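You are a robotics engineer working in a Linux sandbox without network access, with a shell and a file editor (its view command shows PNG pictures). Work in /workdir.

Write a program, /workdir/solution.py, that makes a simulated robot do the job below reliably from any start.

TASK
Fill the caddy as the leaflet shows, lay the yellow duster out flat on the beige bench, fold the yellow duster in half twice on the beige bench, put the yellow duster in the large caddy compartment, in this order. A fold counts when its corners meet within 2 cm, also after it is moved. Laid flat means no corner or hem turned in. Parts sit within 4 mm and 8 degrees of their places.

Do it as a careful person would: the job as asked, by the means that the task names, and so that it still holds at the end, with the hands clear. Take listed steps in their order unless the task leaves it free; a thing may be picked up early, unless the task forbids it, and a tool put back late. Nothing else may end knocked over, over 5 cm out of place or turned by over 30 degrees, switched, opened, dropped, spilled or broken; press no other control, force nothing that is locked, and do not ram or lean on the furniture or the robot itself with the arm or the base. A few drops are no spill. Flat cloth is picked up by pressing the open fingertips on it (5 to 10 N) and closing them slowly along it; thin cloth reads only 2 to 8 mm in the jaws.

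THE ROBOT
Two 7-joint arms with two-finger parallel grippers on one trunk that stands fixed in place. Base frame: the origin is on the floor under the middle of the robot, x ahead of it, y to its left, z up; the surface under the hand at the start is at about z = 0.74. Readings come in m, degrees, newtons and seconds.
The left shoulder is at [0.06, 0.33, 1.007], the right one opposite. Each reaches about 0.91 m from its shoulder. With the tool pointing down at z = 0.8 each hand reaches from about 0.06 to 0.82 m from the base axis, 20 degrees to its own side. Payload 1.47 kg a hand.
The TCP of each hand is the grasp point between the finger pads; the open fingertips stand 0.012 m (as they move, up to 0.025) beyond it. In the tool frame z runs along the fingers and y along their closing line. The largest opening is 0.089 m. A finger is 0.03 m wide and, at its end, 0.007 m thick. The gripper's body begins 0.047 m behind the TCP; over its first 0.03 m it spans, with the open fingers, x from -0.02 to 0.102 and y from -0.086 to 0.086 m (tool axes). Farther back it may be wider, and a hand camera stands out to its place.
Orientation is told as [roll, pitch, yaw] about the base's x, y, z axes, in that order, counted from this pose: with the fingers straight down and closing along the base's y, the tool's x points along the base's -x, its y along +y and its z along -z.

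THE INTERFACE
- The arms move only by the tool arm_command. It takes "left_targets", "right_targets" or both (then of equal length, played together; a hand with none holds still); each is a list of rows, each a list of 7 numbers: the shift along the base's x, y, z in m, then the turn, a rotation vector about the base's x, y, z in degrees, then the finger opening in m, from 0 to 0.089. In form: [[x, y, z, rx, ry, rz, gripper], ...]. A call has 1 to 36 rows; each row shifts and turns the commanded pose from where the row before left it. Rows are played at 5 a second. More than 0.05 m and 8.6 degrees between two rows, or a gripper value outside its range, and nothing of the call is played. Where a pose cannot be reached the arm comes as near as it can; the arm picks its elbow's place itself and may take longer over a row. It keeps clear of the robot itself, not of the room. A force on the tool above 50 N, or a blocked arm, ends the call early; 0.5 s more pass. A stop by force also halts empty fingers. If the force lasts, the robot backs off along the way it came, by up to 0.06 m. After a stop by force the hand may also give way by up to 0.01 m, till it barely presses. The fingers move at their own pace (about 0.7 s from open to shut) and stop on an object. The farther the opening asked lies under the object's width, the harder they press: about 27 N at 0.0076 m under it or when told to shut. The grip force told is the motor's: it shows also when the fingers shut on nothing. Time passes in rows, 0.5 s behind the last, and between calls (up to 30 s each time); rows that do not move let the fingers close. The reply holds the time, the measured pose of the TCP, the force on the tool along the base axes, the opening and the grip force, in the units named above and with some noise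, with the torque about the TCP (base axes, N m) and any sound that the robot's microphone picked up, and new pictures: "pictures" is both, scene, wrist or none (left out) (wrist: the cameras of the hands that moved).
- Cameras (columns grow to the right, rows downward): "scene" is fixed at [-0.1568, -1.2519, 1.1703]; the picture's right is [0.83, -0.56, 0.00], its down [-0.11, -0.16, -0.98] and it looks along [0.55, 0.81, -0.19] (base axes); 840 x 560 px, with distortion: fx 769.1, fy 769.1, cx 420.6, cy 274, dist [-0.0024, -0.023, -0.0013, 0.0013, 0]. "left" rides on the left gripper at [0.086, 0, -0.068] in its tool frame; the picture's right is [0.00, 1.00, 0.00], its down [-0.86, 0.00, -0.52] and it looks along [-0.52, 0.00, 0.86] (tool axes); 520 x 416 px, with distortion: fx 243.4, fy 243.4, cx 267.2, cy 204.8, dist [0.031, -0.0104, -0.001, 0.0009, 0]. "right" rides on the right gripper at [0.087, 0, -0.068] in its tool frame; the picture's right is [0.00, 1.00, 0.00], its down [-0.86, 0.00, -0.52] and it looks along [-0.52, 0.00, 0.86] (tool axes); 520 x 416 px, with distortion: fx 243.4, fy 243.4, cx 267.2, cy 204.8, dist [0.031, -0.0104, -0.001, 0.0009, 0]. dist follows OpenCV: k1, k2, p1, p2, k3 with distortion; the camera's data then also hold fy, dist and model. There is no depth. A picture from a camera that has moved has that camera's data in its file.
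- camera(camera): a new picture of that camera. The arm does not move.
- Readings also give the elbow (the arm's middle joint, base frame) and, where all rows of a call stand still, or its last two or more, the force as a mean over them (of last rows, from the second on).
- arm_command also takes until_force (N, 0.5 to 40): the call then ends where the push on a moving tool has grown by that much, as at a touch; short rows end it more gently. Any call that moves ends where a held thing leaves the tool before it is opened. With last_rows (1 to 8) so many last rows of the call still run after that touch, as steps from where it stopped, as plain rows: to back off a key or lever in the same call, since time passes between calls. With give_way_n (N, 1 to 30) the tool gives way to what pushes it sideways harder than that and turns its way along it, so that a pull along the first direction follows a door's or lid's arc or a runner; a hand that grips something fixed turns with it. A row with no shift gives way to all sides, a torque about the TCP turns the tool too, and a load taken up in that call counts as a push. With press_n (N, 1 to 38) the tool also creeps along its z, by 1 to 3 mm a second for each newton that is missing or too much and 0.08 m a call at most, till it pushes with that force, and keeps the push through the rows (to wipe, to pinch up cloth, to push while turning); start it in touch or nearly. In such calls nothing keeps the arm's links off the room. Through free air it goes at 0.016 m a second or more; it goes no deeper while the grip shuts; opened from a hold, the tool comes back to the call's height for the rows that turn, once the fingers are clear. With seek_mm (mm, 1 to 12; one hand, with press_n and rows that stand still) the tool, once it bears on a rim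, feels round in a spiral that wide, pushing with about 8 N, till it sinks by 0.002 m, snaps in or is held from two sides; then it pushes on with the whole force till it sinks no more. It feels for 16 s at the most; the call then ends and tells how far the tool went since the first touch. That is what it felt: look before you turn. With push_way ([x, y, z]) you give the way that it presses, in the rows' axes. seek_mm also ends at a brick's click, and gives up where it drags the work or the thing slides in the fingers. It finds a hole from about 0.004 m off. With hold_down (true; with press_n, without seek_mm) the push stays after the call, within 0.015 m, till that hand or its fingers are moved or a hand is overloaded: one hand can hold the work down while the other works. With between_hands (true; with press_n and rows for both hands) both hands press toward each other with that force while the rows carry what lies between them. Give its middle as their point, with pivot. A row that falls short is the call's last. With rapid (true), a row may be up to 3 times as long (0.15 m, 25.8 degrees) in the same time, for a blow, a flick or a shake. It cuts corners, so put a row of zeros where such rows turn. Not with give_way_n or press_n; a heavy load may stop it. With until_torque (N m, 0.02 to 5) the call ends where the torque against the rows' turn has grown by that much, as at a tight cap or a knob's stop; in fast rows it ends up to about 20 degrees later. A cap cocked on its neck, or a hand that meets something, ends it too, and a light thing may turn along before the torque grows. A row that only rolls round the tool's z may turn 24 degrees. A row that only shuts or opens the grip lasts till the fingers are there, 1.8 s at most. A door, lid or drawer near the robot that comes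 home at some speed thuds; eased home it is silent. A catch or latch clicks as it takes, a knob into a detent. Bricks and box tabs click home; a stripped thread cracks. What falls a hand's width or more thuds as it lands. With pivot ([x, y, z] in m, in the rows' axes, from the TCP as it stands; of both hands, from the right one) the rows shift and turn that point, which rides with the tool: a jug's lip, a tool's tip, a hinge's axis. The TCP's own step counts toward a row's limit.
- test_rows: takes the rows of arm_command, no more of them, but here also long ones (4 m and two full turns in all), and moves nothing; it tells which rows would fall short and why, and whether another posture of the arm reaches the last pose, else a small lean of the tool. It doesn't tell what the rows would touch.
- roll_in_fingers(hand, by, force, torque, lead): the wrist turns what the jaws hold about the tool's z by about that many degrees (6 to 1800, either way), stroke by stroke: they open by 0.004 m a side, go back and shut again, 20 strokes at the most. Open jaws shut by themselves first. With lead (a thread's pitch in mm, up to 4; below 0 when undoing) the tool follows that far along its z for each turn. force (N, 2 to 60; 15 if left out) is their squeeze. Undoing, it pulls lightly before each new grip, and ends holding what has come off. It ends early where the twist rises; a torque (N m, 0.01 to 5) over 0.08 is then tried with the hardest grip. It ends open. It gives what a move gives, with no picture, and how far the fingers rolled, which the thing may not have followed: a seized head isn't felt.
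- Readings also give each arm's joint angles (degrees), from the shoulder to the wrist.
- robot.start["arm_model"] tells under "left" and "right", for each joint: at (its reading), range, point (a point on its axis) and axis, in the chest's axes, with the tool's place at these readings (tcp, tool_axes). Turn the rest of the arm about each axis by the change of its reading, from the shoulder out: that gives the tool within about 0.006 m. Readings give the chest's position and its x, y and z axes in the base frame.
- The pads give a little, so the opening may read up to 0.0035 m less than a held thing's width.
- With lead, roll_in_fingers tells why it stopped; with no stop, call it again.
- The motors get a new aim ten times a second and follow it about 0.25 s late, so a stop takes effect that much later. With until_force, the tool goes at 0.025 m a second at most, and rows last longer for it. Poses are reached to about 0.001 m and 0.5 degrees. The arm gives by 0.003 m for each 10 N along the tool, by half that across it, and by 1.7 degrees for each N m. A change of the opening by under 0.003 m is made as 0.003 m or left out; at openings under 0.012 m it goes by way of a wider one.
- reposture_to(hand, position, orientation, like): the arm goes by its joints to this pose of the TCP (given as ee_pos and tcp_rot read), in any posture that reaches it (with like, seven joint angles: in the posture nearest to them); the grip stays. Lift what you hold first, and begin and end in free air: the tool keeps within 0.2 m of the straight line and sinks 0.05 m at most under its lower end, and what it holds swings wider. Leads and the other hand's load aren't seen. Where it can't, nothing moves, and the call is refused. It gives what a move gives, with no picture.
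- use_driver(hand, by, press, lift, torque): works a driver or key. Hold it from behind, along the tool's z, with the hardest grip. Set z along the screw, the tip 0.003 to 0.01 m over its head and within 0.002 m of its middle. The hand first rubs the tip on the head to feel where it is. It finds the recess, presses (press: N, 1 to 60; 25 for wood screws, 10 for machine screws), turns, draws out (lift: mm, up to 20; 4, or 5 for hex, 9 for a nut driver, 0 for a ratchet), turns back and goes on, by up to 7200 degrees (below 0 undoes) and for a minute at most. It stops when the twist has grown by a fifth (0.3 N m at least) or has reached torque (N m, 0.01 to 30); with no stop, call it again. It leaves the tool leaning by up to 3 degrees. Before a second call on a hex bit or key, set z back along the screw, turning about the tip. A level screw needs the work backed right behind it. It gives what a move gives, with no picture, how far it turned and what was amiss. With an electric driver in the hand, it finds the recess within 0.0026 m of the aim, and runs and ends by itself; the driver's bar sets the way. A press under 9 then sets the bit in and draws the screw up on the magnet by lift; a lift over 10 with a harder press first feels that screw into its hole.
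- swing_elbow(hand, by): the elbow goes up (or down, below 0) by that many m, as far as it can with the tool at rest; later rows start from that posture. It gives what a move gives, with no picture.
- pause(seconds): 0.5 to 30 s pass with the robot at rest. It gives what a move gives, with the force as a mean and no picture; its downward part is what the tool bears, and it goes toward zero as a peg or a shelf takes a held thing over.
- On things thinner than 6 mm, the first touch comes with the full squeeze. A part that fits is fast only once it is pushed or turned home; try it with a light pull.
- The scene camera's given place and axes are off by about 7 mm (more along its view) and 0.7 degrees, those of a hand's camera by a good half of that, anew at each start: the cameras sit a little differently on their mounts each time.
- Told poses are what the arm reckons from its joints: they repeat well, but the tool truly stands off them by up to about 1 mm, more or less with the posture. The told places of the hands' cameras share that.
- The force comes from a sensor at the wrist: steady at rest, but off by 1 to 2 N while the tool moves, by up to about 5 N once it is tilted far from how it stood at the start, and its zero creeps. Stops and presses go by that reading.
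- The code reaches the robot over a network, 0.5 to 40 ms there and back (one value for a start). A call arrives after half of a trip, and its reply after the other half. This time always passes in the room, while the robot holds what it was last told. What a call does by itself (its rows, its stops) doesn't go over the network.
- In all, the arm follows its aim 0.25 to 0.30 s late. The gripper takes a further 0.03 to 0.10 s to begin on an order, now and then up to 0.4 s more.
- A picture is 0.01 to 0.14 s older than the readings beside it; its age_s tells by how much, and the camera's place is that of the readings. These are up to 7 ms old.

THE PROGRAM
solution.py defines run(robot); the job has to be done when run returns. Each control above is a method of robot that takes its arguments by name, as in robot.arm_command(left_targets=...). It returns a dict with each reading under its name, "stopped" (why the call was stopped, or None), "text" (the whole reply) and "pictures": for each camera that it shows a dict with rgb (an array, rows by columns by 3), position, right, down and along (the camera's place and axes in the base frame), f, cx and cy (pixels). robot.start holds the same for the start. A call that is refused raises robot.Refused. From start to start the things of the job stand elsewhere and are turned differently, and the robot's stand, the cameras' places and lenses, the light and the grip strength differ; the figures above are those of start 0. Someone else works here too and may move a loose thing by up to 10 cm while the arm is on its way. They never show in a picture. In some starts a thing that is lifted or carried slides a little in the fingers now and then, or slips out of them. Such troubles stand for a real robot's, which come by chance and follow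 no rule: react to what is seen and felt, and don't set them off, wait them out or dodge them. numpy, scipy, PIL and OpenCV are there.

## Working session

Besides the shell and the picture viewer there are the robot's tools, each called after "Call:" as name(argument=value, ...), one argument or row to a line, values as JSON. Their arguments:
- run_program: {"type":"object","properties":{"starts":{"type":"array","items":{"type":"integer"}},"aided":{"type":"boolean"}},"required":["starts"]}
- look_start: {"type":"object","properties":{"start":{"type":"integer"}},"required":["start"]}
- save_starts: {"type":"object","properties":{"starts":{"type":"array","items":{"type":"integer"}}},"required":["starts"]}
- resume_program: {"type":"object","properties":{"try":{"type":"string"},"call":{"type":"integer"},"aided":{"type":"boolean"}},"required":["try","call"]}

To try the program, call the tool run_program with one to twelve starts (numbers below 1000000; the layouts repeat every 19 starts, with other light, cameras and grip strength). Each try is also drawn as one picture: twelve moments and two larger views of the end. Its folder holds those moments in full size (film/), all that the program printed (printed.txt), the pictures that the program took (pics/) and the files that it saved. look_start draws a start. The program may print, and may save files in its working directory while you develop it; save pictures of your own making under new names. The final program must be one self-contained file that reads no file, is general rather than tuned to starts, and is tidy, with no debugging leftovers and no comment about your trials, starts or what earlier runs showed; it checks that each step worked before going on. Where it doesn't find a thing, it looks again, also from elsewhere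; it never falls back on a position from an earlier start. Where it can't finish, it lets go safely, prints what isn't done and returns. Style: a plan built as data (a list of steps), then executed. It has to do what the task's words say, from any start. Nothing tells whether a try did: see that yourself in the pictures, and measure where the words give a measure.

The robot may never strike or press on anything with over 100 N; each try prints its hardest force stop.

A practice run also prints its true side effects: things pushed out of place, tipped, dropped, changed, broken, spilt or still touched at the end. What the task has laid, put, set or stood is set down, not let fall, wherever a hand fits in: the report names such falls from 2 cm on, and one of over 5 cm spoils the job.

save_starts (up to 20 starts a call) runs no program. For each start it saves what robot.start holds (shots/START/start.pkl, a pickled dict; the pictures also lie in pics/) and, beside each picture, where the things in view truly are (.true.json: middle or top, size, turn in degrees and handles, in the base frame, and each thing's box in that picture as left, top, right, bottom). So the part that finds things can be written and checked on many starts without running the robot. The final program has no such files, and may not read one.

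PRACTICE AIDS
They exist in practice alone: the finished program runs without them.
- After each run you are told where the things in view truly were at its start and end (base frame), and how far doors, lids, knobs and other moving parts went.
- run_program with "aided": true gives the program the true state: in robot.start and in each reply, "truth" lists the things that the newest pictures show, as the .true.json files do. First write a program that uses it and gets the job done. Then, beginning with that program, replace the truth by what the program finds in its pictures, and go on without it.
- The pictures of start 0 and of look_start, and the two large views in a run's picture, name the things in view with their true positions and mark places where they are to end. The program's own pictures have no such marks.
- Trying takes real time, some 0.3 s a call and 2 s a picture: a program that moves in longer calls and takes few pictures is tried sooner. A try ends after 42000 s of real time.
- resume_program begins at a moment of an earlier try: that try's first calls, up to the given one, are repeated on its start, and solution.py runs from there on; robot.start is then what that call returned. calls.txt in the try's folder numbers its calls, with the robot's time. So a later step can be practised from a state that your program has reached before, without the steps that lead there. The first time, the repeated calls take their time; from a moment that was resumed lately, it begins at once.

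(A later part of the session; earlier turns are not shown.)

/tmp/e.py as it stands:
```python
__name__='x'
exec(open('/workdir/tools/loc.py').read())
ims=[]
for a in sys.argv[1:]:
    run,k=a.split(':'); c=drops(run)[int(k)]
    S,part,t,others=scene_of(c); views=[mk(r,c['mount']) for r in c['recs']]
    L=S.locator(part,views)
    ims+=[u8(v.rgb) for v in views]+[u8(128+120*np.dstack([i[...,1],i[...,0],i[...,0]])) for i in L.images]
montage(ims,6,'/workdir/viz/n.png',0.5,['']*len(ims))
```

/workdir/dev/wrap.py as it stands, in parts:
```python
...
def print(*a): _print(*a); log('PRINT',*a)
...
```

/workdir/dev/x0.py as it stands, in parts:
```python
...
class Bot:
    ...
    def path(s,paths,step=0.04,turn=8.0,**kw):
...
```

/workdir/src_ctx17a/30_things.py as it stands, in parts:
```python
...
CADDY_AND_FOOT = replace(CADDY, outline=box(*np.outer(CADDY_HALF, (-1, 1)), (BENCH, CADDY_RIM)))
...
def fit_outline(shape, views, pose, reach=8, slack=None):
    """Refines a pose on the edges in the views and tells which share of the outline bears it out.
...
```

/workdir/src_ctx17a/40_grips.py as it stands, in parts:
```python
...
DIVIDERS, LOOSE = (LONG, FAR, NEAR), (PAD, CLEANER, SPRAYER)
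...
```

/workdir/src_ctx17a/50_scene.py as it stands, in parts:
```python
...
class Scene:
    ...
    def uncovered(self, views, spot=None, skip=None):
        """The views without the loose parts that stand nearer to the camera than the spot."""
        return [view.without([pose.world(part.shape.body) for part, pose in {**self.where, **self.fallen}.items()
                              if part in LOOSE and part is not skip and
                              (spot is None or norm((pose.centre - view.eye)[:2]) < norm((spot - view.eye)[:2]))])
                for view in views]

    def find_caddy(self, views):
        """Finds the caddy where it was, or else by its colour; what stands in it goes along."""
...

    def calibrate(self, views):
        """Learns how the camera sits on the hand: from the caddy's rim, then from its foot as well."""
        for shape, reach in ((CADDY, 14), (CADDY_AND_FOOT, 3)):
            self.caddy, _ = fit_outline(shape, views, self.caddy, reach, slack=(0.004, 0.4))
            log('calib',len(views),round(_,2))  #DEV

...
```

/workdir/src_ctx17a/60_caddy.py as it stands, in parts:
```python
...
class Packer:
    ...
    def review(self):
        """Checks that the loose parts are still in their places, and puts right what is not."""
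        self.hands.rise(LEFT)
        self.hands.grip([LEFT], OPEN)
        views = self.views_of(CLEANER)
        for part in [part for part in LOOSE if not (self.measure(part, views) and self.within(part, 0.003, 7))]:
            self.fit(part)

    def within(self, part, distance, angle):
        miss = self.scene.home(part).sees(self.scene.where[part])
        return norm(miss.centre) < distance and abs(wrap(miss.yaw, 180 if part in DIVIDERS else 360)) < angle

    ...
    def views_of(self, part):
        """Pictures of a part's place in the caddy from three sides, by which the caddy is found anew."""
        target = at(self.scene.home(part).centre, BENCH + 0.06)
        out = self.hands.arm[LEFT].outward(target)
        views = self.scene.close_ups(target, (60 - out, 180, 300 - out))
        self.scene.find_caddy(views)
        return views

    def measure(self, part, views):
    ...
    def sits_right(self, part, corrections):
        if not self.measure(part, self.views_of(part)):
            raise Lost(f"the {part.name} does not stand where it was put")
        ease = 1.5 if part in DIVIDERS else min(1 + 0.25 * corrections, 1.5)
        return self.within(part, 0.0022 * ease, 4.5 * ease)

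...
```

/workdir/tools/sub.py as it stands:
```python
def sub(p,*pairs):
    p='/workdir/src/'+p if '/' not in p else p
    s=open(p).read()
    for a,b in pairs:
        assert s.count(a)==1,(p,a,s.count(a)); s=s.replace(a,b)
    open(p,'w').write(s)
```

```bash
cd /workdir && cp -r src src_ctx18a && python - <<'E'
import sys; sys.path.insert(0,'tools')
from sub import sub
sub('60_caddy.py',
("""        self.scene.find_caddy(views)
        return views
""","""        self.scene.measure_caddy(views)
        return views
"""),
("self.within(part, 0.003, 7))]","self.within(part, 0.0027, 6))]"),
("""        ease = 1.5 if part in DIVIDERS else min(1 + 0.25 * corrections, 1.5)
        return self.within(part, 0.0022 * ease, 4.5 * ease)""","""        ease = 1.8 if part in DIVIDERS else min(1 + 0.25 * corrections, 1.5)
        return self.within(part, 0.0018 * ease, 4 * ease)"""))
sub('50_scene.py',
('''    def calibrate(self, views):''','''    def measure_caddy(self, views):
        """Finds the caddy, and refines its pose by its foot too: the rim hardly shows against an outer wall."""
        if self.find_caddy(views):
            self.caddy, _ = fit_outline(CADDY_AND_FOOT, self.uncovered(views), self.caddy, 3)

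    def calibrate(self, views):'''))
E
cat src/80_duster.py
```

```text
# ---------------------------------------------------------------- handling the duster

HEM_PINCH, FOLD_PINCH = 0.04, 0.05
HANGING = 0.273
FULL_SIDE, HALF_SIDE = (0.292, 0.32), (0.132, 0.164)
OVERHANG, TURNING_ROOM = 0.025, 0.04
FOLD_HOLD, STOW_HOLD = Pose(0, 0.016, 0), Pose(0, 0.03, 0)
COMPARTMENT = Pose(0, 0.054, 0)

# Ways to lay hanging cloth, as (x, height): first from the bench's edge, then from where the hands end.
LAY_OPEN = ((0.08, 0.298), (-0.03, 0.29), (-0.03, 0.2), (0.1, 0.17)), ((-0.09, 0.08), (0.0, 0.005))
LAY_HALVED = ((0.06, 0.16), (-0.025, 0.155), (-0.025, 0.1), (0.06, 0.085)), ((-0.06, 0.055), (0.0, 0.005))
BRUSH_HEM = (), ((0.0, 0.006), (0.07, 0.006), (0.06, 0.06))


def swing(start, end, count=6):
    """Stages from one to the other, rising first; a pair of hands turns about its middle."""
    stages, middles = [], [np.mean([pinch.point for pinch in ends.values()], 0) for ends in (start, end)]
    for share in np.linspace(0, 1, count + 1)[1:]:
        late = share ** 1.5
        middle = middles[0] + (middles[1] - middles[0]) * vec(late, late, share ** 0.7)
        stages.append({})
        for hand in start:
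            before, after = start[hand].point - middles[0], end[hand].point - middles[1]
            arm = heading(bearing(before) + late * wrap(bearing(after) - bearing(before)))
            stages[-1][hand] = Pinch(middle + arm * (norm(before) + late * (norm(after) - norm(before))),
                                     start[hand].yaw + late * (end[hand].yaw - start[hand].yaw))
    return stages


def standby(pinches):
    """The stage from which the hands go down to the pinches: high above them and well apart."""
    middle = np.mean([pinch.point for pinch in pinches.values()], 0)
    return {hand: pinch.moved(level(pinch.point - middle) * max(0.12 - norm(pinch.point - middle), 0) + UP * 0.19)
            for hand, pinch in pinches.items()}


def edgewise(side, x, height, tilt, opening=0.0):
    """The left hand's aim with the nearer pad's front edge at x of the side's frame and the fingers tilted along x."""
    ahead = heading(side.yaw)
    lean = turn(-left_of(ahead) * tilt)
    axes = lean @ tool(side.yaw + 90)
    middle = side.world((x, 0, BENCH + height)) + lean @ ahead * max(opening, 0.004) / 2
    return Aim(middle - axes[:, 2] * tip_length(opening), axes, opening)


def scooping(side, over):
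    """Aims that bring one finger under a side that overhangs the bench so far, and those that shut the other on it."""
    way = [(-0.012, 0.09, 30), (-0.008, 0.003, 30), (0.011, -0.028, 30), (over - 0.006, -0.012, 33),
           (over - 0.004, 0.004, 38), (over + 0.002, 0.009, 40)]
    return ([edgewise(side, *stage, OPEN) for stage in way],
            [edgewise(side, over + 0.002, 0.01, 40, opening)
             for opening in (0.07, 0.055, 0.04, 0.028, 0.016, 0.006, 0, 0, 0)])


class Folder:
    """Spreads, folds and stows the duster."""

    def __init__(self, hands, scene):
        self.hands = hands
        self.scene = scene
        self.centre = self.sheet = None
        self.rounds = 0

    def see(self):
        """Finds the duster's outline, from above and from three sides."""
        hands, spot = self.hands, self.work_spot()
        hands.rise(LEFT)
        hands.grip([LEFT], OPEN, 1)
        hands.park(RIGHT)
        places = [spot, spot - vec(0, 0.25, 0), at(self.scene.caddy.then(COMPARTMENT).centre, BENCH), spot]
        for centre in places if self.centre is None else [self.centre, *places]:
            for _ in range(2):
                views = [hands.look_from(LEFT, *self.viewpoint(centre, 180, 0))]
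                sheet = Sheet(views, centre)
                if sheet.area < 0.004:
                    break
                centre = at(sheet.centre, BENCH)
                views += [hands.look_from(LEFT, *self.viewpoint(centre, yaw, 32)) for yaw in (90, 215, 335)]
                sheet = Sheet(views, centre)
                if sheet.area >= 0.004 and sheet.whole:
                    log('SEE',round(sheet.area/0.09,3),round(sheet.stray,4),np.round(sheet.sides*1000),'curl',round(max(map(sheet.curled,DIAGONALS))*1e3),'blunt',round(max(map(sheet.blunt,DIAGONALS))*1000,1),'ruf',round(sheet.ruffled()*1e6),tcloth()); log('CURL',[round(sheet.curled(d)*1e3) for d in DIAGONALS],tcurl())  #DEV
                    self.sheet, self.centre = sheet, centre
                    return sheet
        raise Trouble("the duster was not found")

    def viewpoint(self, target, yaw, slant):
        """The reachable pose nearest to one that looks at the target along that heading and slant."""
        options = []
        for change, less, nearer in product((0, 20, -20), (0, 8, 16, 24), (0, 0.05, 0.1, 0.15, 0.25)):
            eye = target + 0.4 * UP - heading(yaw + change) * (0.4 * math.tan(math.radians(slant - less)) - 0.06)
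            axes = tool(yaw + change, min(max(CAMERA_TILT - slant + less, 0), 40))
            place = eye - axes @ CAMERA_IN_TOOL + nearer * level(SHOULDER[LEFT] - eye)
            options.append((abs(change) / 40 + less / 8 + nearer / 0.04, place, axes))
        for _, place, axes in sorted(options, key=lambda option: option[0]):
            if self.hands.posture(LEFT, place, axes) is not None:
                return place, axes
        raise Trouble("the duster lies out of sight")

    def fingertips(self, hand, pinch, opening=0.0, most=32):
        """The aim that puts the fingertips there, leaning no more than reach needs; or None."""
        out = at(pinch.point - SHOULDER[hand], 0.0)
        for lean in range(0, most + 1, 4):
            axes = leaning(pinch.yaw, left_of(level(out)) * lean * (1 if norm(out) < 0.3 else -1))
            place = pinch.point - axes[:, 2] * tip_length(opening) + UP * abs(axes[2, 1]) * (opening / 2 + 0.004)
            if self.hands.posture(hand, place, axes, opening) is not None:
                return Aim(place, axes)
        return None

    def aims(self, stages, opening=0.0, most=32):
        """Each hand's aims through the stages; None if any of them is out of reach or too near to something."""
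        paths, obstacles = {hand: [] for hand in stages[0]}, self.scene.obstacles()
        body = np.concatenate([box(*block) for block in gripper_blocks(opening)])
        for stage in stages:
            for hand, pinch in stage.items():
                aim = self.fingertips(hand, pinch, opening, most)
                if aim is None or gripper_gaps(aim.place, aim.axes, opening, obstacles).min() < 0.008:
                    return None
                paths[hand].append(aim)
            for one, other in permutations([path[-1] for path in paths.values()], 2):
                if gripper_gaps(one.place, one.axes, opening, body @ other.axes.T + other.place).min() < 0.004:
                    return None
        return paths

    def laying(self, end, way):
        """The stages of a way that draws hanging cloth over the bench's edge, which combs it straight, to its end."""
        edge = self.scene.edge - next(iter(end.values())).point[0]
        return [{hand: pinch.moved(vec(start + x, 0, height)) for hand, pinch in end.items()}
                for start, curve in zip((edge, 0.0), way) for x, height in curve]

    def can_pinch(self, pinches, opening):
        return self.aims([pinches], opening, 0) and self.aims([standby(pinches)])

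    def pinch(self, pinches, opening):
        """Takes the duster at those places; tells whether each hand holds it."""
        hands = self.hands
        low = {hand: Aim(pinch.point + UP * (0.0045 + tip_length(opening)), tool(pinch.yaw))
               for hand, pinch in pinches.items()}
        for hand, (high,) in self.aims([standby(pinches)]).items():
            hands.rise(hand)
            hands.travel(hand, high.place, high.axes)
        if not self.unmoved(LEFT if LEFT in pinches else RIGHT):
            return False
        down = {hand: [Aim(aim.place + UP * 0.07, aim.axes, opening), aim] for hand, aim in low.items()}
        if hands.move(down, step=0.03):
            hands.move({hand: [Aim()] * 6 + [Aim(opening=0.0)] * 3 for hand in pinches}, press_n=7)
        log('PINCH',[hands.width(h) for h in pinches],[np.round((hands.place(h)-low[h].place)*1000,1) for h in pinches])  #DEV
        if not self.holds(pinches):
            self.release(pinches, opening)
        return self.holds(pinches)

    def unmoved(self, hand):
        return self.sheet.still_in(self.hands.look(hand))

    def holds(self, hands):
        return all(0.0012 < self.hands.width(hand) < 0.018 and self.hands.aim[hand].opening == 0 for hand in hands)

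    def release(self, hands, opening):
        self.hands.move({hand: [Aim(opening=opening)] * 3 + [Aim(self.hands.aim[hand].place + UP * 0.06)]
                         for hand in hands}, step=0.03)

    def set_down(self):
        """Lays the duster on the work spot if a hand still holds it, and frees both hands."""
        hands, spot = self.hands, self.work_spot()
        holder = next((hand for hand in HANDS if self.holds([hand])), None)
        log('SETDOWN',holder,tcloth())  #DEV
        for hand in HANDS:
            if hand != holder:
                hands.grip([hand], HEM_PINCH)
                hands.park(hand)
        if holder:
            yaw = hands.arm[holder].outward(spot) + 180
            high, *down = (self.fingertips(holder, Pinch(spot + vec(x, 0, height), yaw))
                           for x, height in ((-0.1, 0.36), (-0.1, 0.26), (0.06, 0.02)))
            hands.rise(holder, high.place[2])
            hands.travel(holder, high.place, high.axes)
            hands.go(holder, *down, step=0.025)
            self.release([holder], 0.06)
            self.centre = spot

    def fetch(self, attempt):
        """Takes the duster with one hand from wherever it lies and sets it down on the work spot."""
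        for point, hand, yaw in product(self.sheet.innermost()[:150], HANDS, np.arange(0, 360, 45) + 100 * attempt):
            pinches = {hand: Pinch(at(point, BENCH + 0.006), yaw)}
            if self.can_pinch(pinches, FOLD_PINCH):
                log('FETCH',pinches)  #DEV
                self.hands.park(RIGHT if hand == LEFT else LEFT)
                self.pinch(pinches, FOLD_PINCH)
                return self.set_down()
        raise Trouble("the duster cannot be reached")

    def stretch(self):
        """Moves the hands apart until the cloth between them is taut; tells how far apart they are then."""
        hands = self.hands
        left, right = (hands.aim[hand].place for hand in HANDS)
        way = level(left - right)
        more = way * (0.36 - norm(left - right)) / 2
        hands.move({LEFT: [Aim(left + more)], RIGHT: [Aim(right - more)]}, step=0.002, until_force=2.5)
        hands.move({hand: [Aim(hands.aim[hand].place - side * 0.002 * way)] for hand, side in zip(HANDS, (1, -1))})
        log('STRETCH',round(norm(hands.place(LEFT) - hands.place(RIGHT)),4))  #DEV
        return norm(hands.aim[LEFT].place - hands.aim[RIGHT].place)

    def spreading(self, spot, yaws, apart, way=LAY_OPEN):
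        """The stages of a way that leaves the duster on the spot, held by its far hem with the hands so far apart."""
        return self.laying({hand: Pinch(spot + vec(HANGING - SIDE / 2, side * apart / 2, 0), yaws[hand])
                            for hand, side in zip(HANDS, (1, -1))}, way)

    def work_spot(self):
        """The middle of a free square of bench on which both hands can spread the duster."""
        obstacles, yaws = self.scene.obstacles(), {LEFT: -90, RIGHT: 90}
        for back, aside in sorted(product((0, 0.04, 0.08), np.arange(0, 0.3, 0.02)), key=sum):
            spot = vec(max(self.scene.edge + 0.19, 0.5) + back, -aside, BENCH)
            if (np.abs(obstacles - spot)[:, :2].max(1).min() > SIDE / 2 + 0.04
                    and self.aims(self.spreading(spot, yaws, SIDE))
                    and self.aims(self.spreading(spot, yaws, SIDE, BRUSH_HEM), 0.06)):
                return spot
        raise Trouble("there is no room to spread the duster")

    def ways_to_open(self, spot, inward):
        """Yields pinches on the outline, best first, with the hands' yaws once aloft and their aims on the way up."""
        for ends in self.sheet.pairs(inward)[:400]:
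            for pair, flips in product((ends, ends[::-1]), product((0, 180), repeat=2)):
                axis, apart = bearing(pair[0].point - pair[1].point), norm(pair[0].point - pair[1].point)
                pinches = {hand: Pinch(one.point, one.yaw + flip) for hand, one, flip in zip(HANDS, pair, flips)}
                yaws = {hand: pinches[hand].yaw + wrap(90 - axis) + wrap(axis + facing - one.yaw)
                        for hand, one, facing in zip(HANDS, pair, (180, 0))}
                if abs(wrap(90 - axis)) < 110 and self.can_pinch(pinches, HEM_PINCH):
                    lift = self.aims(swing(pinches, self.spreading(spot, yaws, apart)[0]))
                    if lift and all(self.aims(self.spreading(spot, yaws, span)) for span in (apart, SIDE)):
                        log('PAIR',inward,round(apart,3),round(axis),flips,tnear(pair[0].point),tnear(pair[1].point))  #DEV
                        yield pinches, yaws, lift

    def open_out(self, attempt):
        """Takes the duster by two places near its outline, stretches it in the air and lays it down again.

        Where it lies double, every other pinch is set farther in, so as to take the upper layer alone."""
        hands, share = self.hands, self.sheet.area / SIDE ** 2
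        doubled = share < 0.7 and attempt % 2 == 0 and (attempt > 0 or self.rounds > 1)
        inward = 0.034 if doubled else 0.016 + 0.002 * (attempt % 3)
        spot = self.work_spot() - AHEAD * 0.05 * (share < 0.3)
        pinches, yaws, lift = next(self.ways_to_open(spot, inward), (None,) * 3)
        if pinches is None:
            return self.fetch(attempt)
        if not self.pinch(pinches, HEM_PINCH):
            return None
        self.centre = spot
        if hands.move(lift) and self.holds(HANDS):
            apart = self.stretch()
            lay, brush = (self.aims(self.spreading(spot, yaws, apart, way), opening)
                          for way, opening in ((LAY_OPEN, 0.0), (BRUSH_HEM, 0.06)))
            if lay and hands.move({hand: lay[hand][1:] for hand in HANDS}, step=0.02):
                hands.grip(HANDS, 0.06)
                return hands.move(brush, step=0.012) if brush else self.release(HANDS, 0.06)
        return self.set_down()

    def lies_flat(self, leeway):
        """Whether the duster is a smooth, full square. The corner that will end on top must lie the flattest."""
        sheet, side = self.sheet, (SIDE - 0.0045 * leeway, FULL_SIDE[1])
        return (sheet.measures(side, side, 0.008 * leeway) and sheet.curled(FAR_RIGHT) < 0.008 * leeway
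                and all(sheet.blunt(way) < 0.009 * leeway and sheet.curled(way) < 0.015 * leeway for way in DIAGONALS)
                and sheet.ruffled() < 100e-6 * leeway)

    def spread(self):
        """Lays the duster out flat on the work spot."""
        self.rounds += 1
        if self.rounds > 1:
            self.set_down()
        for attempt in range(24):
            sheet = self.see()
            if self.lies_flat(np.clip(0.8 + 0.05 * attempt, 1, 1.5)) and norm(sheet.centre - self.work_spot()) < 0.06:
                return
            self.open_out(attempt)
        raise Trouble("the duster does not lie flat")

    def ways_to_halve(self):
        """Yields pinches at both ends of the duster's middle line, and the hands' aims from there on."""
        side, width = self.sheet.side_facing(heading(90))
        places, y = [side.world((x, 0, BENCH)) for x in (0.019, width - 0.019)], self.work_spot()[1]
        for most, ahead, flips in product((0, 8, 16, 24), (0, 0.04, 0.08, 0.12), product((0, 180), repeat=2)):
            middle = vec(self.scene.edge + 0.245 + ahead, y, BENCH)
            pinches, end = {}, {}
            for hand, place, sign, flip in zip(HANDS, places, (1, -1), flips):
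                yaw = flip - 90 * sign
                pinches[hand] = Pinch(place, yaw + wrap(side.yaw + 90))
                end[hand] = Pinch(middle + vec(0, sign * (width / 2 - 0.019), 0), yaw)
            lay = self.laying(end, LAY_HALVED)
            paths = self.can_pinch(pinches, FOLD_PINCH) and self.aims(swing(pinches, lay[0], 4) + lay[1:], 0.0, most)
            if paths:
                log('HALVE',most,ahead,flips,pinches,end)  #DEV
                yield pinches, paths, middle - vec(SIDE / 4, 0, 0)

    def check_fold(self, length, *corners):
        """Raises unless the duster is a clean rectangle that long, sharp and smooth at its loose corners."""
        sheet = self.sheet
        if not (sheet.measures(length, HALF_SIDE, 0.015)
                and all(sheet.blunt(way) < 0.009 and sheet.ruffled(way, 0.07) < 200e-6 for way in corners)):
            raise Trouble("the duster's corners do not meet")

    def halve(self):
        """Lifts the flat duster by its middle line, so that the halves hang together, and lays it down."""
        pinches, paths, centre = next(self.ways_to_halve(), (None,) * 3)
        if pinches is None or not self.pinch(pinches, FOLD_PINCH):
            raise Trouble("the duster could not be taken by its middle")
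        if not (self.hands.move(paths, step=0.017) and self.holds(HANDS)):
            raise Trouble("the duster was lost while it was folded")
        self.release(HANDS, 0.02)
        self.centre = centre
        self.see()
        peek(self.hands,'halved')  #DEV
        self.check_fold(FULL_SIDE, NEAR_LEFT, NEAR_RIGHT)

    def reaches(self, aims, hand=LEFT):
        return all(self.hands.posture(hand, aim.place, aim.axes, aim.opening) is not None for aim in aims)

    def carrying(self, side, way, most):
        """Aims for a held side along a way of (x, height, tilt), tilted so much more at most for reach; or None."""
        options = [[edgewise(side, x, height, tilt + more) for more in range(0, most, 3)] for x, height, tilt in way]
        aims = [next((aim for aim in tilted if self.reaches([aim])), None) for tilted in options]
        return aims if all(aims) else None

    def turning_over(self, side, over, length):
        """Aims that carry a held side over in a low arc, in which the cloth's own curve keeps its corners up."""
        end = length - over - 0.01
        way = [(over + 0.01, 0.028, 28), (over + 0.03, 0.048, 12), (over + 0.06, 0.06, 0), (end - 0.11, 0.055, 0),
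               (end - 0.03, 0.04, 0), (end - 0.008, 0.027, 0), (end, 0.014, 0)]
        return self.carrying(side.then(Pose(0, 0, 0.6)), way, 25)

    def hover(self, hand, aim):
        """Brings the open hand to the aim; tells whether the duster still lies as seen."""
        hands = self.hands
        if hand == RIGHT:
            hands.park(LEFT)
        hands.rise(hand, aim.place[2])
        hands.travel(hand, aim.place, aim.axes)
        hands.grip([hand], OPEN, 2)
        return self.unmoved(hand)

    def way_to_slide(self, start, goal):
        """The hand that drags the duster from one pose to another, the left if it can, its aim above, and its path."""
        twist, options = wrap(goal.yaw - start.yaw), []
        turned = goal.centre + vec(TURNING_ROOM * abs(twist) / 90, 0, 0)
        way = [(start.centre + share * (turned - start.centre), share) for share in np.linspace(0, 1, 7)]
        for hand, yaw in product(HANDS, (90, -90, 0, 180)):
            path = [Aim(at(place, BENCH + 0.004 + tip_length(OPEN)), tool(start.yaw + yaw + share * twist), OPEN)
                    for place, share in way + [(goal.centre, 1.0)]]
            above = replace(path[0], place=path[0].place + UP * 0.14)
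            if self.reaches([above, *path], hand):
                postures = [self.hands.posture(hand, aim.place, aim.axes) for aim in path]
                if np.abs(np.diff(postures, axis=0)).max() < 90:
                    options.append((hand == RIGHT, np.abs(postures)[:, 6].max() + 50 * (yaw % 180 == 0),
                                    hand, above, path))
        if not options:
            raise Trouble("the duster cannot be reached to slide it")
        return min(options, key=lambda option: option[:2])[2:]

    def slide(self, start, goal):
        """Presses the open fingertips on the duster at one pose and drags it to another; tells whether it did."""
        hands, (hand, above, path) = self.hands, self.way_to_slide(start, goal)
        log('SLIDE',hand,start,goal,yaw_and_lean(above.axes)[0])  #DEV
        if not self.hover(hand, above):
            return False
        hands.go(hand, Aim(path[0].place + UP * 0.005), step=0.03)
        for _ in range(4):
            hands.move({hand: [Aim()] * 8}, press_n=3)
            if hands.force(hand)[2] > 2:
                break
        for aim in path:
            aim.place[2] = hands.aim[hand].place[2]
        hands.go(hand, *path[1:], step=0.008, spin=5, press_n=3)
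        hands.shift(hand, UP * 0.08)
        self.centre = at(goal.centre, BENCH)
        return True

    def bring_to_edge(self, way, y, length):
        """Slides the duster, that long, until its side that faces that way overhangs the bench; gives that side."""
        for _ in range(6):
            side, span = self.sheet.side_facing(way)
            log('SIDE',side,round(span,4),round(self.scene.edge-side.x,4))  #DEV
            if span < length - 0.008:
                side = side.then(Pose(span - length, 0, 0))
            elif abs(self.scene.edge - side.x - OVERHANG) < 0.004 and abs(side.yaw) < 3 and abs(side.y - y) < 0.02:
                return side
            middle, area = Pose(length / 2, 0, 0), self.sheet.area
            if self.slide(side.then(middle), Pose(self.scene.edge - OVERHANG, y, 0).then(middle)):
                way = heading(180)
            if abs(self.see().area / area - 1) > 0.15:
                break
        raise Trouble("the duster did not slide to the bench's edge")

    def station(self, length, hold):
        """The y at which the duster, that long, can be turned, taken at the bench's edge and carried over."""
        obstacles = cKDTree(self.scene.obstacles()[:, :2])
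        for y in np.arange(0.02, -0.2, -0.02):
            side = Pose(self.scene.edge - OVERHANG, y, 0)
            held, middles = side.then(hold), side.world(box(length / 2 + vec(0, TURNING_ROOM), [0], [0]))
            if (obstacles.query(middles[:, :2])[0].min() > math.hypot(length, SIDE / 2) / 2 + 0.02
                    and self.reaches(scooping(held, OVERHANG)[0]) and self.turning_over(held, OVERHANG, length)):
                return y
        raise Trouble("the bench's edge cannot be reached")

    def take_side(self, way, hold, least):
        """Grips the side that faces that way through all its layers, at least that thick, so far off its middle.

        Gives the pose of the place held, its overhang and the duster's length from there."""
        hands, (_, length) = self.hands, self.sheet.side_facing(way)
        y = self.station(length, hold)
        for _ in range(3):
            side = self.bring_to_edge(way, y, length)
            peek(self.hands,'edge')  #DEV
            way, held, over = heading(180), side.then(hold), self.scene.edge - side.x
            scoop, shut = scooping(held, over)
            if self.hover(LEFT, scoop[0]):
                hands.go(LEFT, *scoop[1:3], step=0.02)
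                if norm(hands.place(LEFT) - scoop[2].place) < 0.008 and hands.go(LEFT, *scoop[3:], *shut, step=0.008):
                    log('TAKE',hands.width(LEFT),hands.squeeze(LEFT))  #DEV
                    if least < hands.width(LEFT) < least + 0.004:
                        return held, over, length
                    hands.go(LEFT, *shut[4::-1], scoop[-1])
                hands.shift(LEFT, vec(-0.03, 0, 0.06), step=0.01)
            self.see()
        raise Trouble("the duster's side could not be gripped")

    def let_fall_flat(self):
        """Opens a little and draws the fingers up, so that the side held upright falls flat."""
        self.hands.grip([LEFT], 0.021)
        self.hands.shift(LEFT, UP * 0.05, step=0.01)

    def gape(self, way):
        """How high the upper layers stand at the corner that way, by two low looks across the duster."""
        over, views = at(self.sheet.corner(way), BENCH + 0.06), []
        paths = self.aims([{LEFT: Pinch(over - way * back, bearing(way))} for back in (0.115, 0.026)], OPEN)
        for aim in paths[LEFT] if paths else ():
            self.hands.come_down_to(LEFT, aim.place, aim.axes)
            views.append(self.hands.look(LEFT))
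        log('GAPE',len(views),round(self.sheet.curled(way, views)*1000,1),tcloth())  #DEV
        return self.sheet.curled(way, views)

    def quarter(self):
        """Takes one end of the once folded duster and lays it on the other."""
        held, over, length = self.take_side(heading(270), FOLD_HOLD, 0.0022)
        aims = self.turning_over(held, over, length)
        if not (aims and self.hands.go(LEFT, *aims, step=0.015) and self.holds([LEFT])):
            raise Trouble("the duster was lost while it was folded")
        self.let_fall_flat()
        self.centre = held.world((0.75 * length, 0, BENCH))
        self.see()
        log('QUARTER',held.sees(self.sheet.side_facing(heading(180))[0]),round(length,4)); peek(self.hands,'quartered')  #DEV
        self.check_fold(HALF_SIDE, FAR_LEFT)
        if self.gape(FAR_LEFT) > 0.017 + 0.001 * self.rounds:
            raise Trouble("the duster's upper corners stand up")

    def stowing(self, over, length):
        """Aims that lower the hanging duster at the compartment's far wall and lay it toward the near one."""
        side, hang = self.scene.caddy.then(COMPARTMENT).then(Pose(-length / 2, STOW_HOLD.y, 0)), length - over
        way = [(0.0, hang + 0.185), (length - 0.04, hang + 0.075), (length - 0.02, hang + 0.04),
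               (length + 0.018, hang + 0.014)]
        way += [(length + 0.008 - (hang + 0.002) * math.sin(angle), 0.021 + (hang - 0.021) * math.cos(angle))
                for angle in np.radians((8, 25, 45, 65, 90))]
        aims = self.carrying(side, [(x, height, 10) for x, height in way], 45)
        if aims is None:
            raise Trouble("the large compartment cannot be reached")
        return aims

    def sight_caddy(self):
        """Finds the caddy anew, past the duster that hangs from the hand."""
        self.hands.wait([LEFT], 1)
        view = self.hands.look(LEFT)
        hidden = ndimage.maximum_filter(yellowness(view, self.scene.bench(0.015)), 7) > 0.35
        if not self.scene.find_caddy([view.without(pixels=hidden)]):
            self.set_down()
            self.scene.look_for_caddy()
            raise Trouble("the caddy is not where it was")

    def stow(self):
        """Takes the folded duster by its four loose hems and lays it in the large compartment."""
        hands = self.hands
        held, over, length = self.take_side(heading(90), STOW_HOLD, 0.0036)
        lift = [edgewise(held, over + x, height, tilt)
                for x, height, tilt in ((0.01, 0.05, 35), (0.05, 0.12, 20), (0.09, 0.3, 10))]
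        above = self.stowing(over, length)[0]
        if not (hands.go(LEFT, *lift, step=0.025) and hands.travel(LEFT, above.place, above.axes)):
            raise Trouble("the duster was lost on its way to the caddy")
        self.sight_caddy()
        log('CADDY',self.scene.caddy,tpose('caddy'),hands.width(LEFT))  #DEV
        aims = self.stowing(over, length)
        if not (self.holds([LEFT]) and hands.go(LEFT, *aims[1:3], step=0.02) and hands.go(LEFT, *aims[3:], step=0.012)):
            raise Trouble("the duster could not be lowered into the caddy")
        self.let_fall_flat()
        self.check_stowed()

    def check_stowed(self):
        """Raises unless the duster lies on the large compartment's floor, with its corners still together."""
        hands, scene = self.hands, self.scene
        self.centre = at(scene.caddy.then(COMPARTMENT).centre, BENCH)
        views = [hands.look_from(LEFT, *self.viewpoint(self.centre, yaw, 8)) for yaw in (180, 90, 250)]
        scene.find_caddy(views)
        sheet = self.sheet = Sheet(scene.uncovered(views), self.centre, CADDY_FLOOR + 0.006)
        peek(hands,'stowed'); log('STOWED',round(sheet.area/0.09,3),round(sheet.stray,4),np.round(sheet.sides*1000),'ruf',round(sheet.ruffled()*1e6),np.round(scene.caddy.then(COMPARTMENT).local(sheet.corners)[:,:2]*1000).tolist(),tcloth())  #DEV
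        if sheet.area < 0.004 or np.abs(scene.caddy.then(COMPARTMENT).local(sheet.corners)[:, :2]).max() > 0.105:
            raise Trouble("the duster is not in the large compartment")
        self.check_fold(HALF_SIDE, NEAR_LEFT)
```

```bash
cd /workdir && cat dev/e.py; grep -n "576" -r tools/*.py | head -3; ls runs/096_start576 | head; cat runs/096_start576/printed.txt | head; head -5 runs/096_start576/calls.txt; grep -n -i "stop" runs/096_start576/calls.txt | head -20
```

```text
def run(robot):
    H=Hands(robot); S=Scene(H); F=Folder(H,S)
    H.park(RIGHT)
    S.survey(); log('MOUNT',H.mount[LEFT].tolist())
    S.where={p:q for p,q in S.where.items() if q.y>S.caddy.y-0.2}
    log('SPOT',F.work_spot())
    print(execute(make_plan(S,Packer(H,S),F)[7:],1))
calls.txt
film
film.png
pics
printed.txt
solution.py
Looking again: something is in the way of the left hand.
The job is done.
1 3.0 s reposture_to
2 6.9 s reposture_to
3 7.7 s arm_command
4 7.7 s camera
5 8.2 s camera
```

```bash
cd /workdir && awk '{printf "%s:%s%s ", $1, $2, substr($4,1,1)}' runs/096_start576/calls.txt | cut -c1-2600; echo; grep -n "left the tool" runs/097_start576/log.txt | cut -c1-330; sed -n 1,400p runs/096_start576/calls.txt | awk 'NF>4' | head
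```

```text
1:3.0r 2:6.9r 3:7.7a 4:7.7c 5:8.2c 6:11.2r 7:11.9a 8:12.0c 9:13.4r 10:14.2a 11:14.2c 12:17.8r 13:18.6a 14:18.6c 15:20.5r 16:21.2a 17:21.3c 18:24.2r 19:24.9a 20:25.0c 21:26.7r 22:27.5a 23:27.5c 24:31.0r 25:31.8a 26:32.7a 27:32.8c 28:34.0a 29:34.0c 30:36.0a 31:36.8a 32:40.1a 33:41.7a 34:42.8a 35:43.9a 36:46.2r 37:47.1a 38:47.2c 39:48.2a 40:48.9a 41:54.5a 42:55.2a 43:59.6a 44:61.2a 45:62.1a 46:63.6a 47:64.6a 48:67.4r 49:68.2a 50:68.2c 51:70.9r 52:71.6a 53:71.7c 54:74.8r 55:75.6a 56:75.6c 57:80.6r 58:81.5a 59:82.5a 60:82.5c 61:83.7a 62:83.8c 63:85.8a 64:86.5a 65:89.9a 66:91.4a 67:92.6a 68:93.5a 69:95.8r 70:96.7a 71:96.8c 72:98.5a 73:99.3a 74:102.5a 75:103.2a 76:107.6a 77:109.1a 78:112.2a 79:113.5a 80:114.5a 81:116.0a 82:117.0a 83:118.9r 84:119.6a 85:119.7c 86:123.0r 87:123.8a 88:123.8c 89:127.1r 90:127.9a 91:127.9c 92:130.0r 93:131.0a 94:131.9a 95:132.0c 96:133.2a 97:133.2c 98:135.2a 99:135.9a 100:139.3a 101:141.2a 102:142.4a 103:143.5a 104:147.2r 105:148.2a 106:148.2c 107:149.2a 108:150.0a 109:153.1a 110:153.9a 111:158.2a 112:159.0a 113:162.2a 114:163.5a 115:164.5a 116:165.4a 117:166.4a 118:167.5r 119:168.2a 120:168.3c 121:170.8r 122:171.5a 123:171.6c 124:174.9r 125:175.7a 126:175.7c 127:179.3r 128:180.0a 129:181.0a 130:181.0c 131:182.2a 132:182.2c 133:184.0a 134:184.8a 135:188.1a 136:190.2a 137:191.4a 138:192.3a 139:194.6r 140:195.6a 141:195.6c 142:196.6a 143:197.4a 144:201.8a 145:203.2a 146:204.1a 147:205.2a 148:206.0a 149:207.1r 150:207.8a 151:207.8c 152:210.3r 153:211.1a 154:211.1c 155:214.5r 156:215.2a 157:215.2c 158:220.3r 159:221.3a 160:223.1a 161:223.8a 162:227.8a 163:229.3a 164:230.7a 165:231.4a 166:233.6a 167:234.9a 168:235.9a 169:237.0a 170:237.7a 171:238.8r 172:239.6a 173:239.6c 174:242.1r 175:242.8a 176:242.9c 177:246.2r 178:247.0a 179:247.0c 180:250.5r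 181:251.3a 182:251.3c 183:253.4r 184:254.1a 185:254.2c 186:257.5r 187:258.2a 188:258.3c 189:263.0r 190:263.8a 191:263.8c 192:265.0a 193:266.2a 194:268.5r 195:269.3a 196:269.3c 197:270.6r 198:271.4a 199:271.4c 200:274.5r 201:275.3a 202:275.3c 203:277.2r 204:278.0a 205:278.0c 206:280.9r 207:281.7a 208:281.7c 209:283.4r 210:284.2a 211:284.2c 212:290.2r 213:290.9a 214:291.0c 215:292.9r 216:293.7a 217:293.7c 218:296.8r 219:297.5a 220:297.6c 221:302.3r 222:303.0a 223:303.0c 224:309.1r 225:309.9a 226:309.9c 227:317.7r 228:318.4a 229:318.5c 230:320.5r 231:321.3a 232:321.3c 233:324.6r 234:325.4a 235:325.4c 236:330.2r 237:330.9a 238:330.9c 239:336.9r 240:337.7a 241:337.7c 242:342.6r 243:343.6a 244:343.6c 245:344.8a 246:344.8c 247:346.7a 248:347.4a 249:350.8a 250:352.6a 251:353.7a 252:354.7a 253:357.1r 254

152:  #112 144s/140 travel<fit<execute l:[0.4636 0.2397 0.881 ] [ -0.2 -0.1 139.6] F[-0.6 -1.5 -0.1] T[ 0.14 -0.06 0.01] w0.0 j[13, -4, -1, 136, 0, 47, -28] stopped (left hand): the held thing left the tool; the commanded pose is now the measured one
```

```bash
cd /workdir && cat > solution.py <<'E'
def run(robot):
    print(robot.start["stopped"]); print(robot.start["text"])
E
```

```text
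(no output)
```

Call:
resume_program(
  try="096_start576",
  call=192,
)

```text
start 576: the program ran to its end; ended at 266 s after 0 calls; force stops 0; side effects: pressed on wallx+ with the arm or base; picture: runs/098_start576/film.png
truly, at the start (base frame, m): caddy middle [0.516, 0.277, 0.765], turned -91.0 degrees; long divider middle [0.344, 0.31, 0.765], turned -90.0 degrees; short divider middle [0.379, 0.376, 0.765], turned -90.0 degrees; short divider middle [0.379, 0.244, 0.765], turned -90.0 degrees; glass spray bottle middle [0.266, 0.065, 0.816], turned 151.0 degrees; cream cleaner bottle middle [0.266, 0.286, 0.811], turned 172.0 degrees; pink sponge middle [0.302, 0.515, 0.77], turned 37.0 degrees; yellow duster middle [0.484, -0.109, 0.755], its own corners [[0.541, -0.049, 0.743], [0.599, -0.139, 0.741], [0.389, -0.112, 0.741], [0.429, 0.029, 0.741]], 41% lying open; beige bench top [0.53, -0.38, 0.74], turned -90.0 degrees; large caddy compartment top [0.516, 0.331, 0.743], turned -91.0 degrees; leaflet middle [0.734, 0.31, 0.873], turned -90.0 degrees
truly, at the end (base frame, m): caddy middle [0.515, 0.276, 0.765], turned -91.0 degrees; long divider middle [0.515, 0.23, 0.766], turned 179.0 degrees; short divider middle [0.48, 0.175, 0.766], turned 89.0 degrees; short divider middle [0.548, 0.174, 0.766], turned -91.0 degrees; glass spray bottle middle [0.266, 0.065, 0.816], turned 151.0 degrees; cream cleaner bottle middle [0.266, 0.286, 0.811], turned 172.0 degrees; pink sponge middle [0.446, 0.176, 0.774], turned -91.0 degrees; yellow duster middle [0.484, -0.109, 0.755], its own corners [[0.541, -0.049, 0.743], [0.599, -0.139, 0.741], [0.389, -0.112, 0.741], [0.429, 0.029, 0.741]], 41% lying open; beige bench top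 [0.53, -0.38, 0.74], turned -90.0 degrees; large caddy compartment top [0.516, 0.33, 0.743], turned -91.0 degrees
stopped in row 1 (left hand): the arm was blocked (forearm on something outside); the commanded pose is now the measured one
clock: 266.2
left_ee_pos: [0.1993, 0.2674, 0.9983]
left_tcp_rot: [0.2, -0.2, 19.8]
left_wrist_force: [-0.1, 0.1, -0.2]
left_torque: [-0.02, -0.01, 0.0]
left_grip_width: 0.0889
left_grip_force: 0.0
left_joint angles: [32.0, -71.7, -4.0, 158.4, -4.1, 93.3, -129.7]
left_elbow: [-0.1598, 0.472, 1.1492]
right_ee_pos: [0.391, -0.5292, 1.0579]
right_tcp_rot: [0.1, 0.0, -179.6]
right_wrist_force: [0.0, -0.1, 0.1]
right_torque: [0.0, 0.01, -0.01]
right_grip_width: 0.0889
right_grip_force: 0.0
right_joint angles: [-28.9, -18.1, -1.7, 120.4, -0.6, 77.6, -30.9]
right_elbow: [0.0231, -0.3109, 1.3021]
left joints allow a turn about the tool's z of: [150.0, -190.0]
the left forearm leant on something, up to 235 N
chest position: [-0.0001, 0.0001, 1.0071]
chest axes: [[1.0, 0.0, 0.0], [0.0, 1.0, 0.0], [0.0, 0.0, 1.0]]
hardest press of base, trunk or arm so far: 233 N
stops so far: 1
stopped in row 1 (left hand): the arm was blocked (forearm on something outside); the commanded pose is now the measured one
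```

```bash
cd /workdir && grep -l "leant" runs/*/log.txt | tr '\n' ' '; echo; grep -n "leant\|blocked (" runs/0[5-9]*/log.txt | cut -c1-330 | head -20; echo; grep -l "in the way" runs/*/printed.txt | tr '\n' ' '; echo; awk '/STEP put the cream/,/PLAN/' runs/097_start576/log.txt | grep -v "wait<" | cut -c1-170 | head -40
```

```text
runs/016_start12/log.txt runs/016_start4/log.txt runs/046_start6/log.txt runs/056_start17/log.txt runs/085_start418/log.txt 
runs/056_start17/log.txt:98:  #80 427s/216 stow l:[0.3171 0.341 1.0732] [-9.9 -0.1 89.8] F[0.5 0. 0.2] T[-0.01 0.04 0.01] w0.006 j[53, -66, -28, 140, -31, 93, -56] the left forearm leant on something, up to 33 N hardest press of base, trunk or arm so far: 32 N stops so far: 1 stopped in row 29 (left hand): the arm was blocked; t
runs/085_start418/log.txt:3:  #3 8s/5 travel<look_from<survey l:[0.2937 0.0554 1.0653] [-11.7  1.6 14.9] F[-0.2 0.2 0. ] T[-0.03 -0.04 0. ] w0.0889 j[76, -35, -23, 132, -8, 70, -108] the left forearm leant on something, up to 28 N stops so far: 1 stopped (left hand): the arm was blocked (forearm on something outside); the comman

runs/085_start418/printed.txt runs/096_start576/printed.txt 
STEP put the cream cleaner in its place
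  #298 447s/410 travel<look_from<look_at l:[0.3703 0.2635 0.9717] [ 0.2  0.1 168.1] F[-0.2 0.3 -0.2] T[-0.04 -0.01 0. ] w0.0889 j[12, -30, 0, 144, 0, 66, 0]
  #300 camera left look_from<look_at<read_label
follow cream cleaner 1 1.0 (266.0,285.8,-0.00) (-0.0,0.2,-98.00)
follow cream cleaner 1 1.0 (266.0,285.8,-0.00) (-0.0,0.2,-98.00)
  #301 449s/412 travel<look_from<look_at l:[0.2432 0.1814 0.9719] [-0.1 0. 78. ] F[-0.1 0.3 -0.3] T[-0.05 0.  -0.01] w0.0889 j[39, -50, 0, 156, 0, 74, -63]
  #303 camera left look_from<look_at<read_label
follow cream cleaner 1 1.0 (265.9,286.3,-101.00) (0.3,0.2,3.00)
follow cream cleaner 2 1.0 (265.9,286.0,-101.00) (-0.1,0.1,3.00)
  #304 454s/416 travel<look_from<look_at l:[0.2883 0.3904 0.9715] [  0.  -0.3 -102.1] F[-0.3 0.2 -0.1] T[-0.04 -0.04 -0.01] w0.0889 j[-16, -50, 0, 156, 1, 74, 62]
  #306 camera left look_from<look_at<read_label
follow cream cleaner 1 1.0 (266.3,286.5,-102.00) (0.6,-0.2,4.00)
follow cream cleaner 3 1.0 (266.0,286.1,-102.00) (0.1,0.0,4.00)
  #307 459s/420 travel<look_from<look_at l:[0.1967 0.2638 0.9966] [-0.1 -0.2 17.8] F[-0.1 0.2 -0.3] T[-0.03 -0.01 -0.01] w0.0889 j[28, -72, -1, 159, -1, 93, -134]
  #309 camera left look_from<look_at<read_label
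follow cream cleaner 1 1.0 (265.7,286.0,-101.00) (-0.0,0.3,3.00)
follow cream cleaner 4 1.0 (266.0,286.1,-101.00) (0.1,0.1,3.00)
  #310 466s/425 travel<look_from<look_at l:[0.1866 0.3577 0.9721] [ 0.1  0.3 -42.1] F[-0.4 0.5 -0.2] T[-0.08 -0.04 0. ] w0.0889 j[-11, -80, 0, 165, -1, 96, 127]
  #312 camera left look_from<look_at<read_label
follow cream cleaner 1 1.0 (265.8,286.2,-101.00) (0.1,0.2,3.00)
follow cream cleaner 5 1.0 (265.9,286.1,-101.00) (0.1,0.1,3.00)
PLAN cream cleaner (265.9,286.1,-97.00) (514.4,173.7,-0.53,z3) 0.09 [0.0031 0.0008 0.8785] (-165.0, array([-2.5882,  9.6593,  0.    ]))
```

Call:
resume_program(
  try="096_start576",
  call=190,
)

```text
start 576: the program ran to its end; ended at 264 s after 0 calls; force stops 0; side effects: none; picture: runs/099_start576/film.png
truly, at the start (base frame, m): caddy middle [0.516, 0.277, 0.765], turned -91.0 degrees; long divider middle [0.344, 0.31, 0.765], turned -90.0 degrees; short divider middle [0.379, 0.376, 0.765], turned -90.0 degrees; short divider middle [0.379, 0.244, 0.765], turned -90.0 degrees; glass spray bottle middle [0.266, 0.065, 0.816], turned 151.0 degrees; cream cleaner bottle middle [0.266, 0.286, 0.811], turned 172.0 degrees; pink sponge middle [0.302, 0.515, 0.77], turned 37.0 degrees; yellow duster middle [0.484, -0.109, 0.755], its own corners [[0.541, -0.049, 0.743], [0.599, -0.139, 0.741], [0.389, -0.112, 0.741], [0.429, 0.029, 0.741]], 41% lying open; beige bench top [0.53, -0.38, 0.74], turned -90.0 degrees; large caddy compartment top [0.516, 0.331, 0.743], turned -91.0 degrees; leaflet middle [0.734, 0.31, 0.873], turned -90.0 degrees
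truly, at the end (base frame, m): caddy middle [0.515, 0.276, 0.765], turned -91.0 degrees; long divider middle [0.515, 0.23, 0.766], turned 179.0 degrees; short divider middle [0.48, 0.175, 0.766], turned 89.0 degrees; short divider middle [0.548, 0.174, 0.766], turned -91.0 degrees; glass spray bottle middle [0.266, 0.065, 0.816], turned 151.0 degrees; cream cleaner bottle middle [0.266, 0.286, 0.811], turned 172.0 degrees; pink sponge middle [0.446, 0.176, 0.774], turned -91.0 degrees; yellow duster middle [0.484, -0.109, 0.755], its own corners [[0.541, -0.049, 0.743], [0.599, -0.139, 0.741], [0.389, -0.112, 0.741], [0.429, 0.029, 0.741]], 41% lying open; beige bench top [0.53, -0.38, 0.74], turned -90.0 degrees; large caddy compartment top [0.516, 0.33, 0.743], turned -91.0 degrees
None
clock: 263.8
left_ee_pos: [0.1964, 0.2637, 0.9963]
left_tcp_rot: [-0.1, 0.0, 18.1]
left_wrist_force: [0.1, 0.2, -0.3]
left_mean force: [-0.01, 0.2, -0.29]
left_torque: [-0.04, 0.02, 0.0]
left_grip_width: 0.0889
left_grip_force: 0.2
left_joint angles: [28.1, -72.1, -1.3, 159.0, -1.1, 93.1, -134.3]
left_elbow: [-0.1709, 0.4548, 1.147]
right_ee_pos: [0.39, -0.5302, 1.0573]
right_tcp_rot: [-0.1, 0.1, -179.7]
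right_wrist_force: [0.0, 0.1, 0.0]
right_mean force: [-0.08, -0.01, -0.03]
right_torque: [-0.01, 0.0, -0.01]
right_grip_width: 0.0889
right_grip_force: 0.0
right_joint angles: [-29.0, -18.2, -1.9, 120.6, -0.5, 77.5, -31.0]
right_elbow: [0.023, -0.3108, 1.302]
left joints allow a turn about the tool's z of: [140.0, -180.0]
chest position: [-0.0001, 0.0001, 1.0071]
chest axes: [[1.0, 0.0, 0.0], [0.0, 1.0, 0.0], [0.0, 0.0, 1.0]]
```

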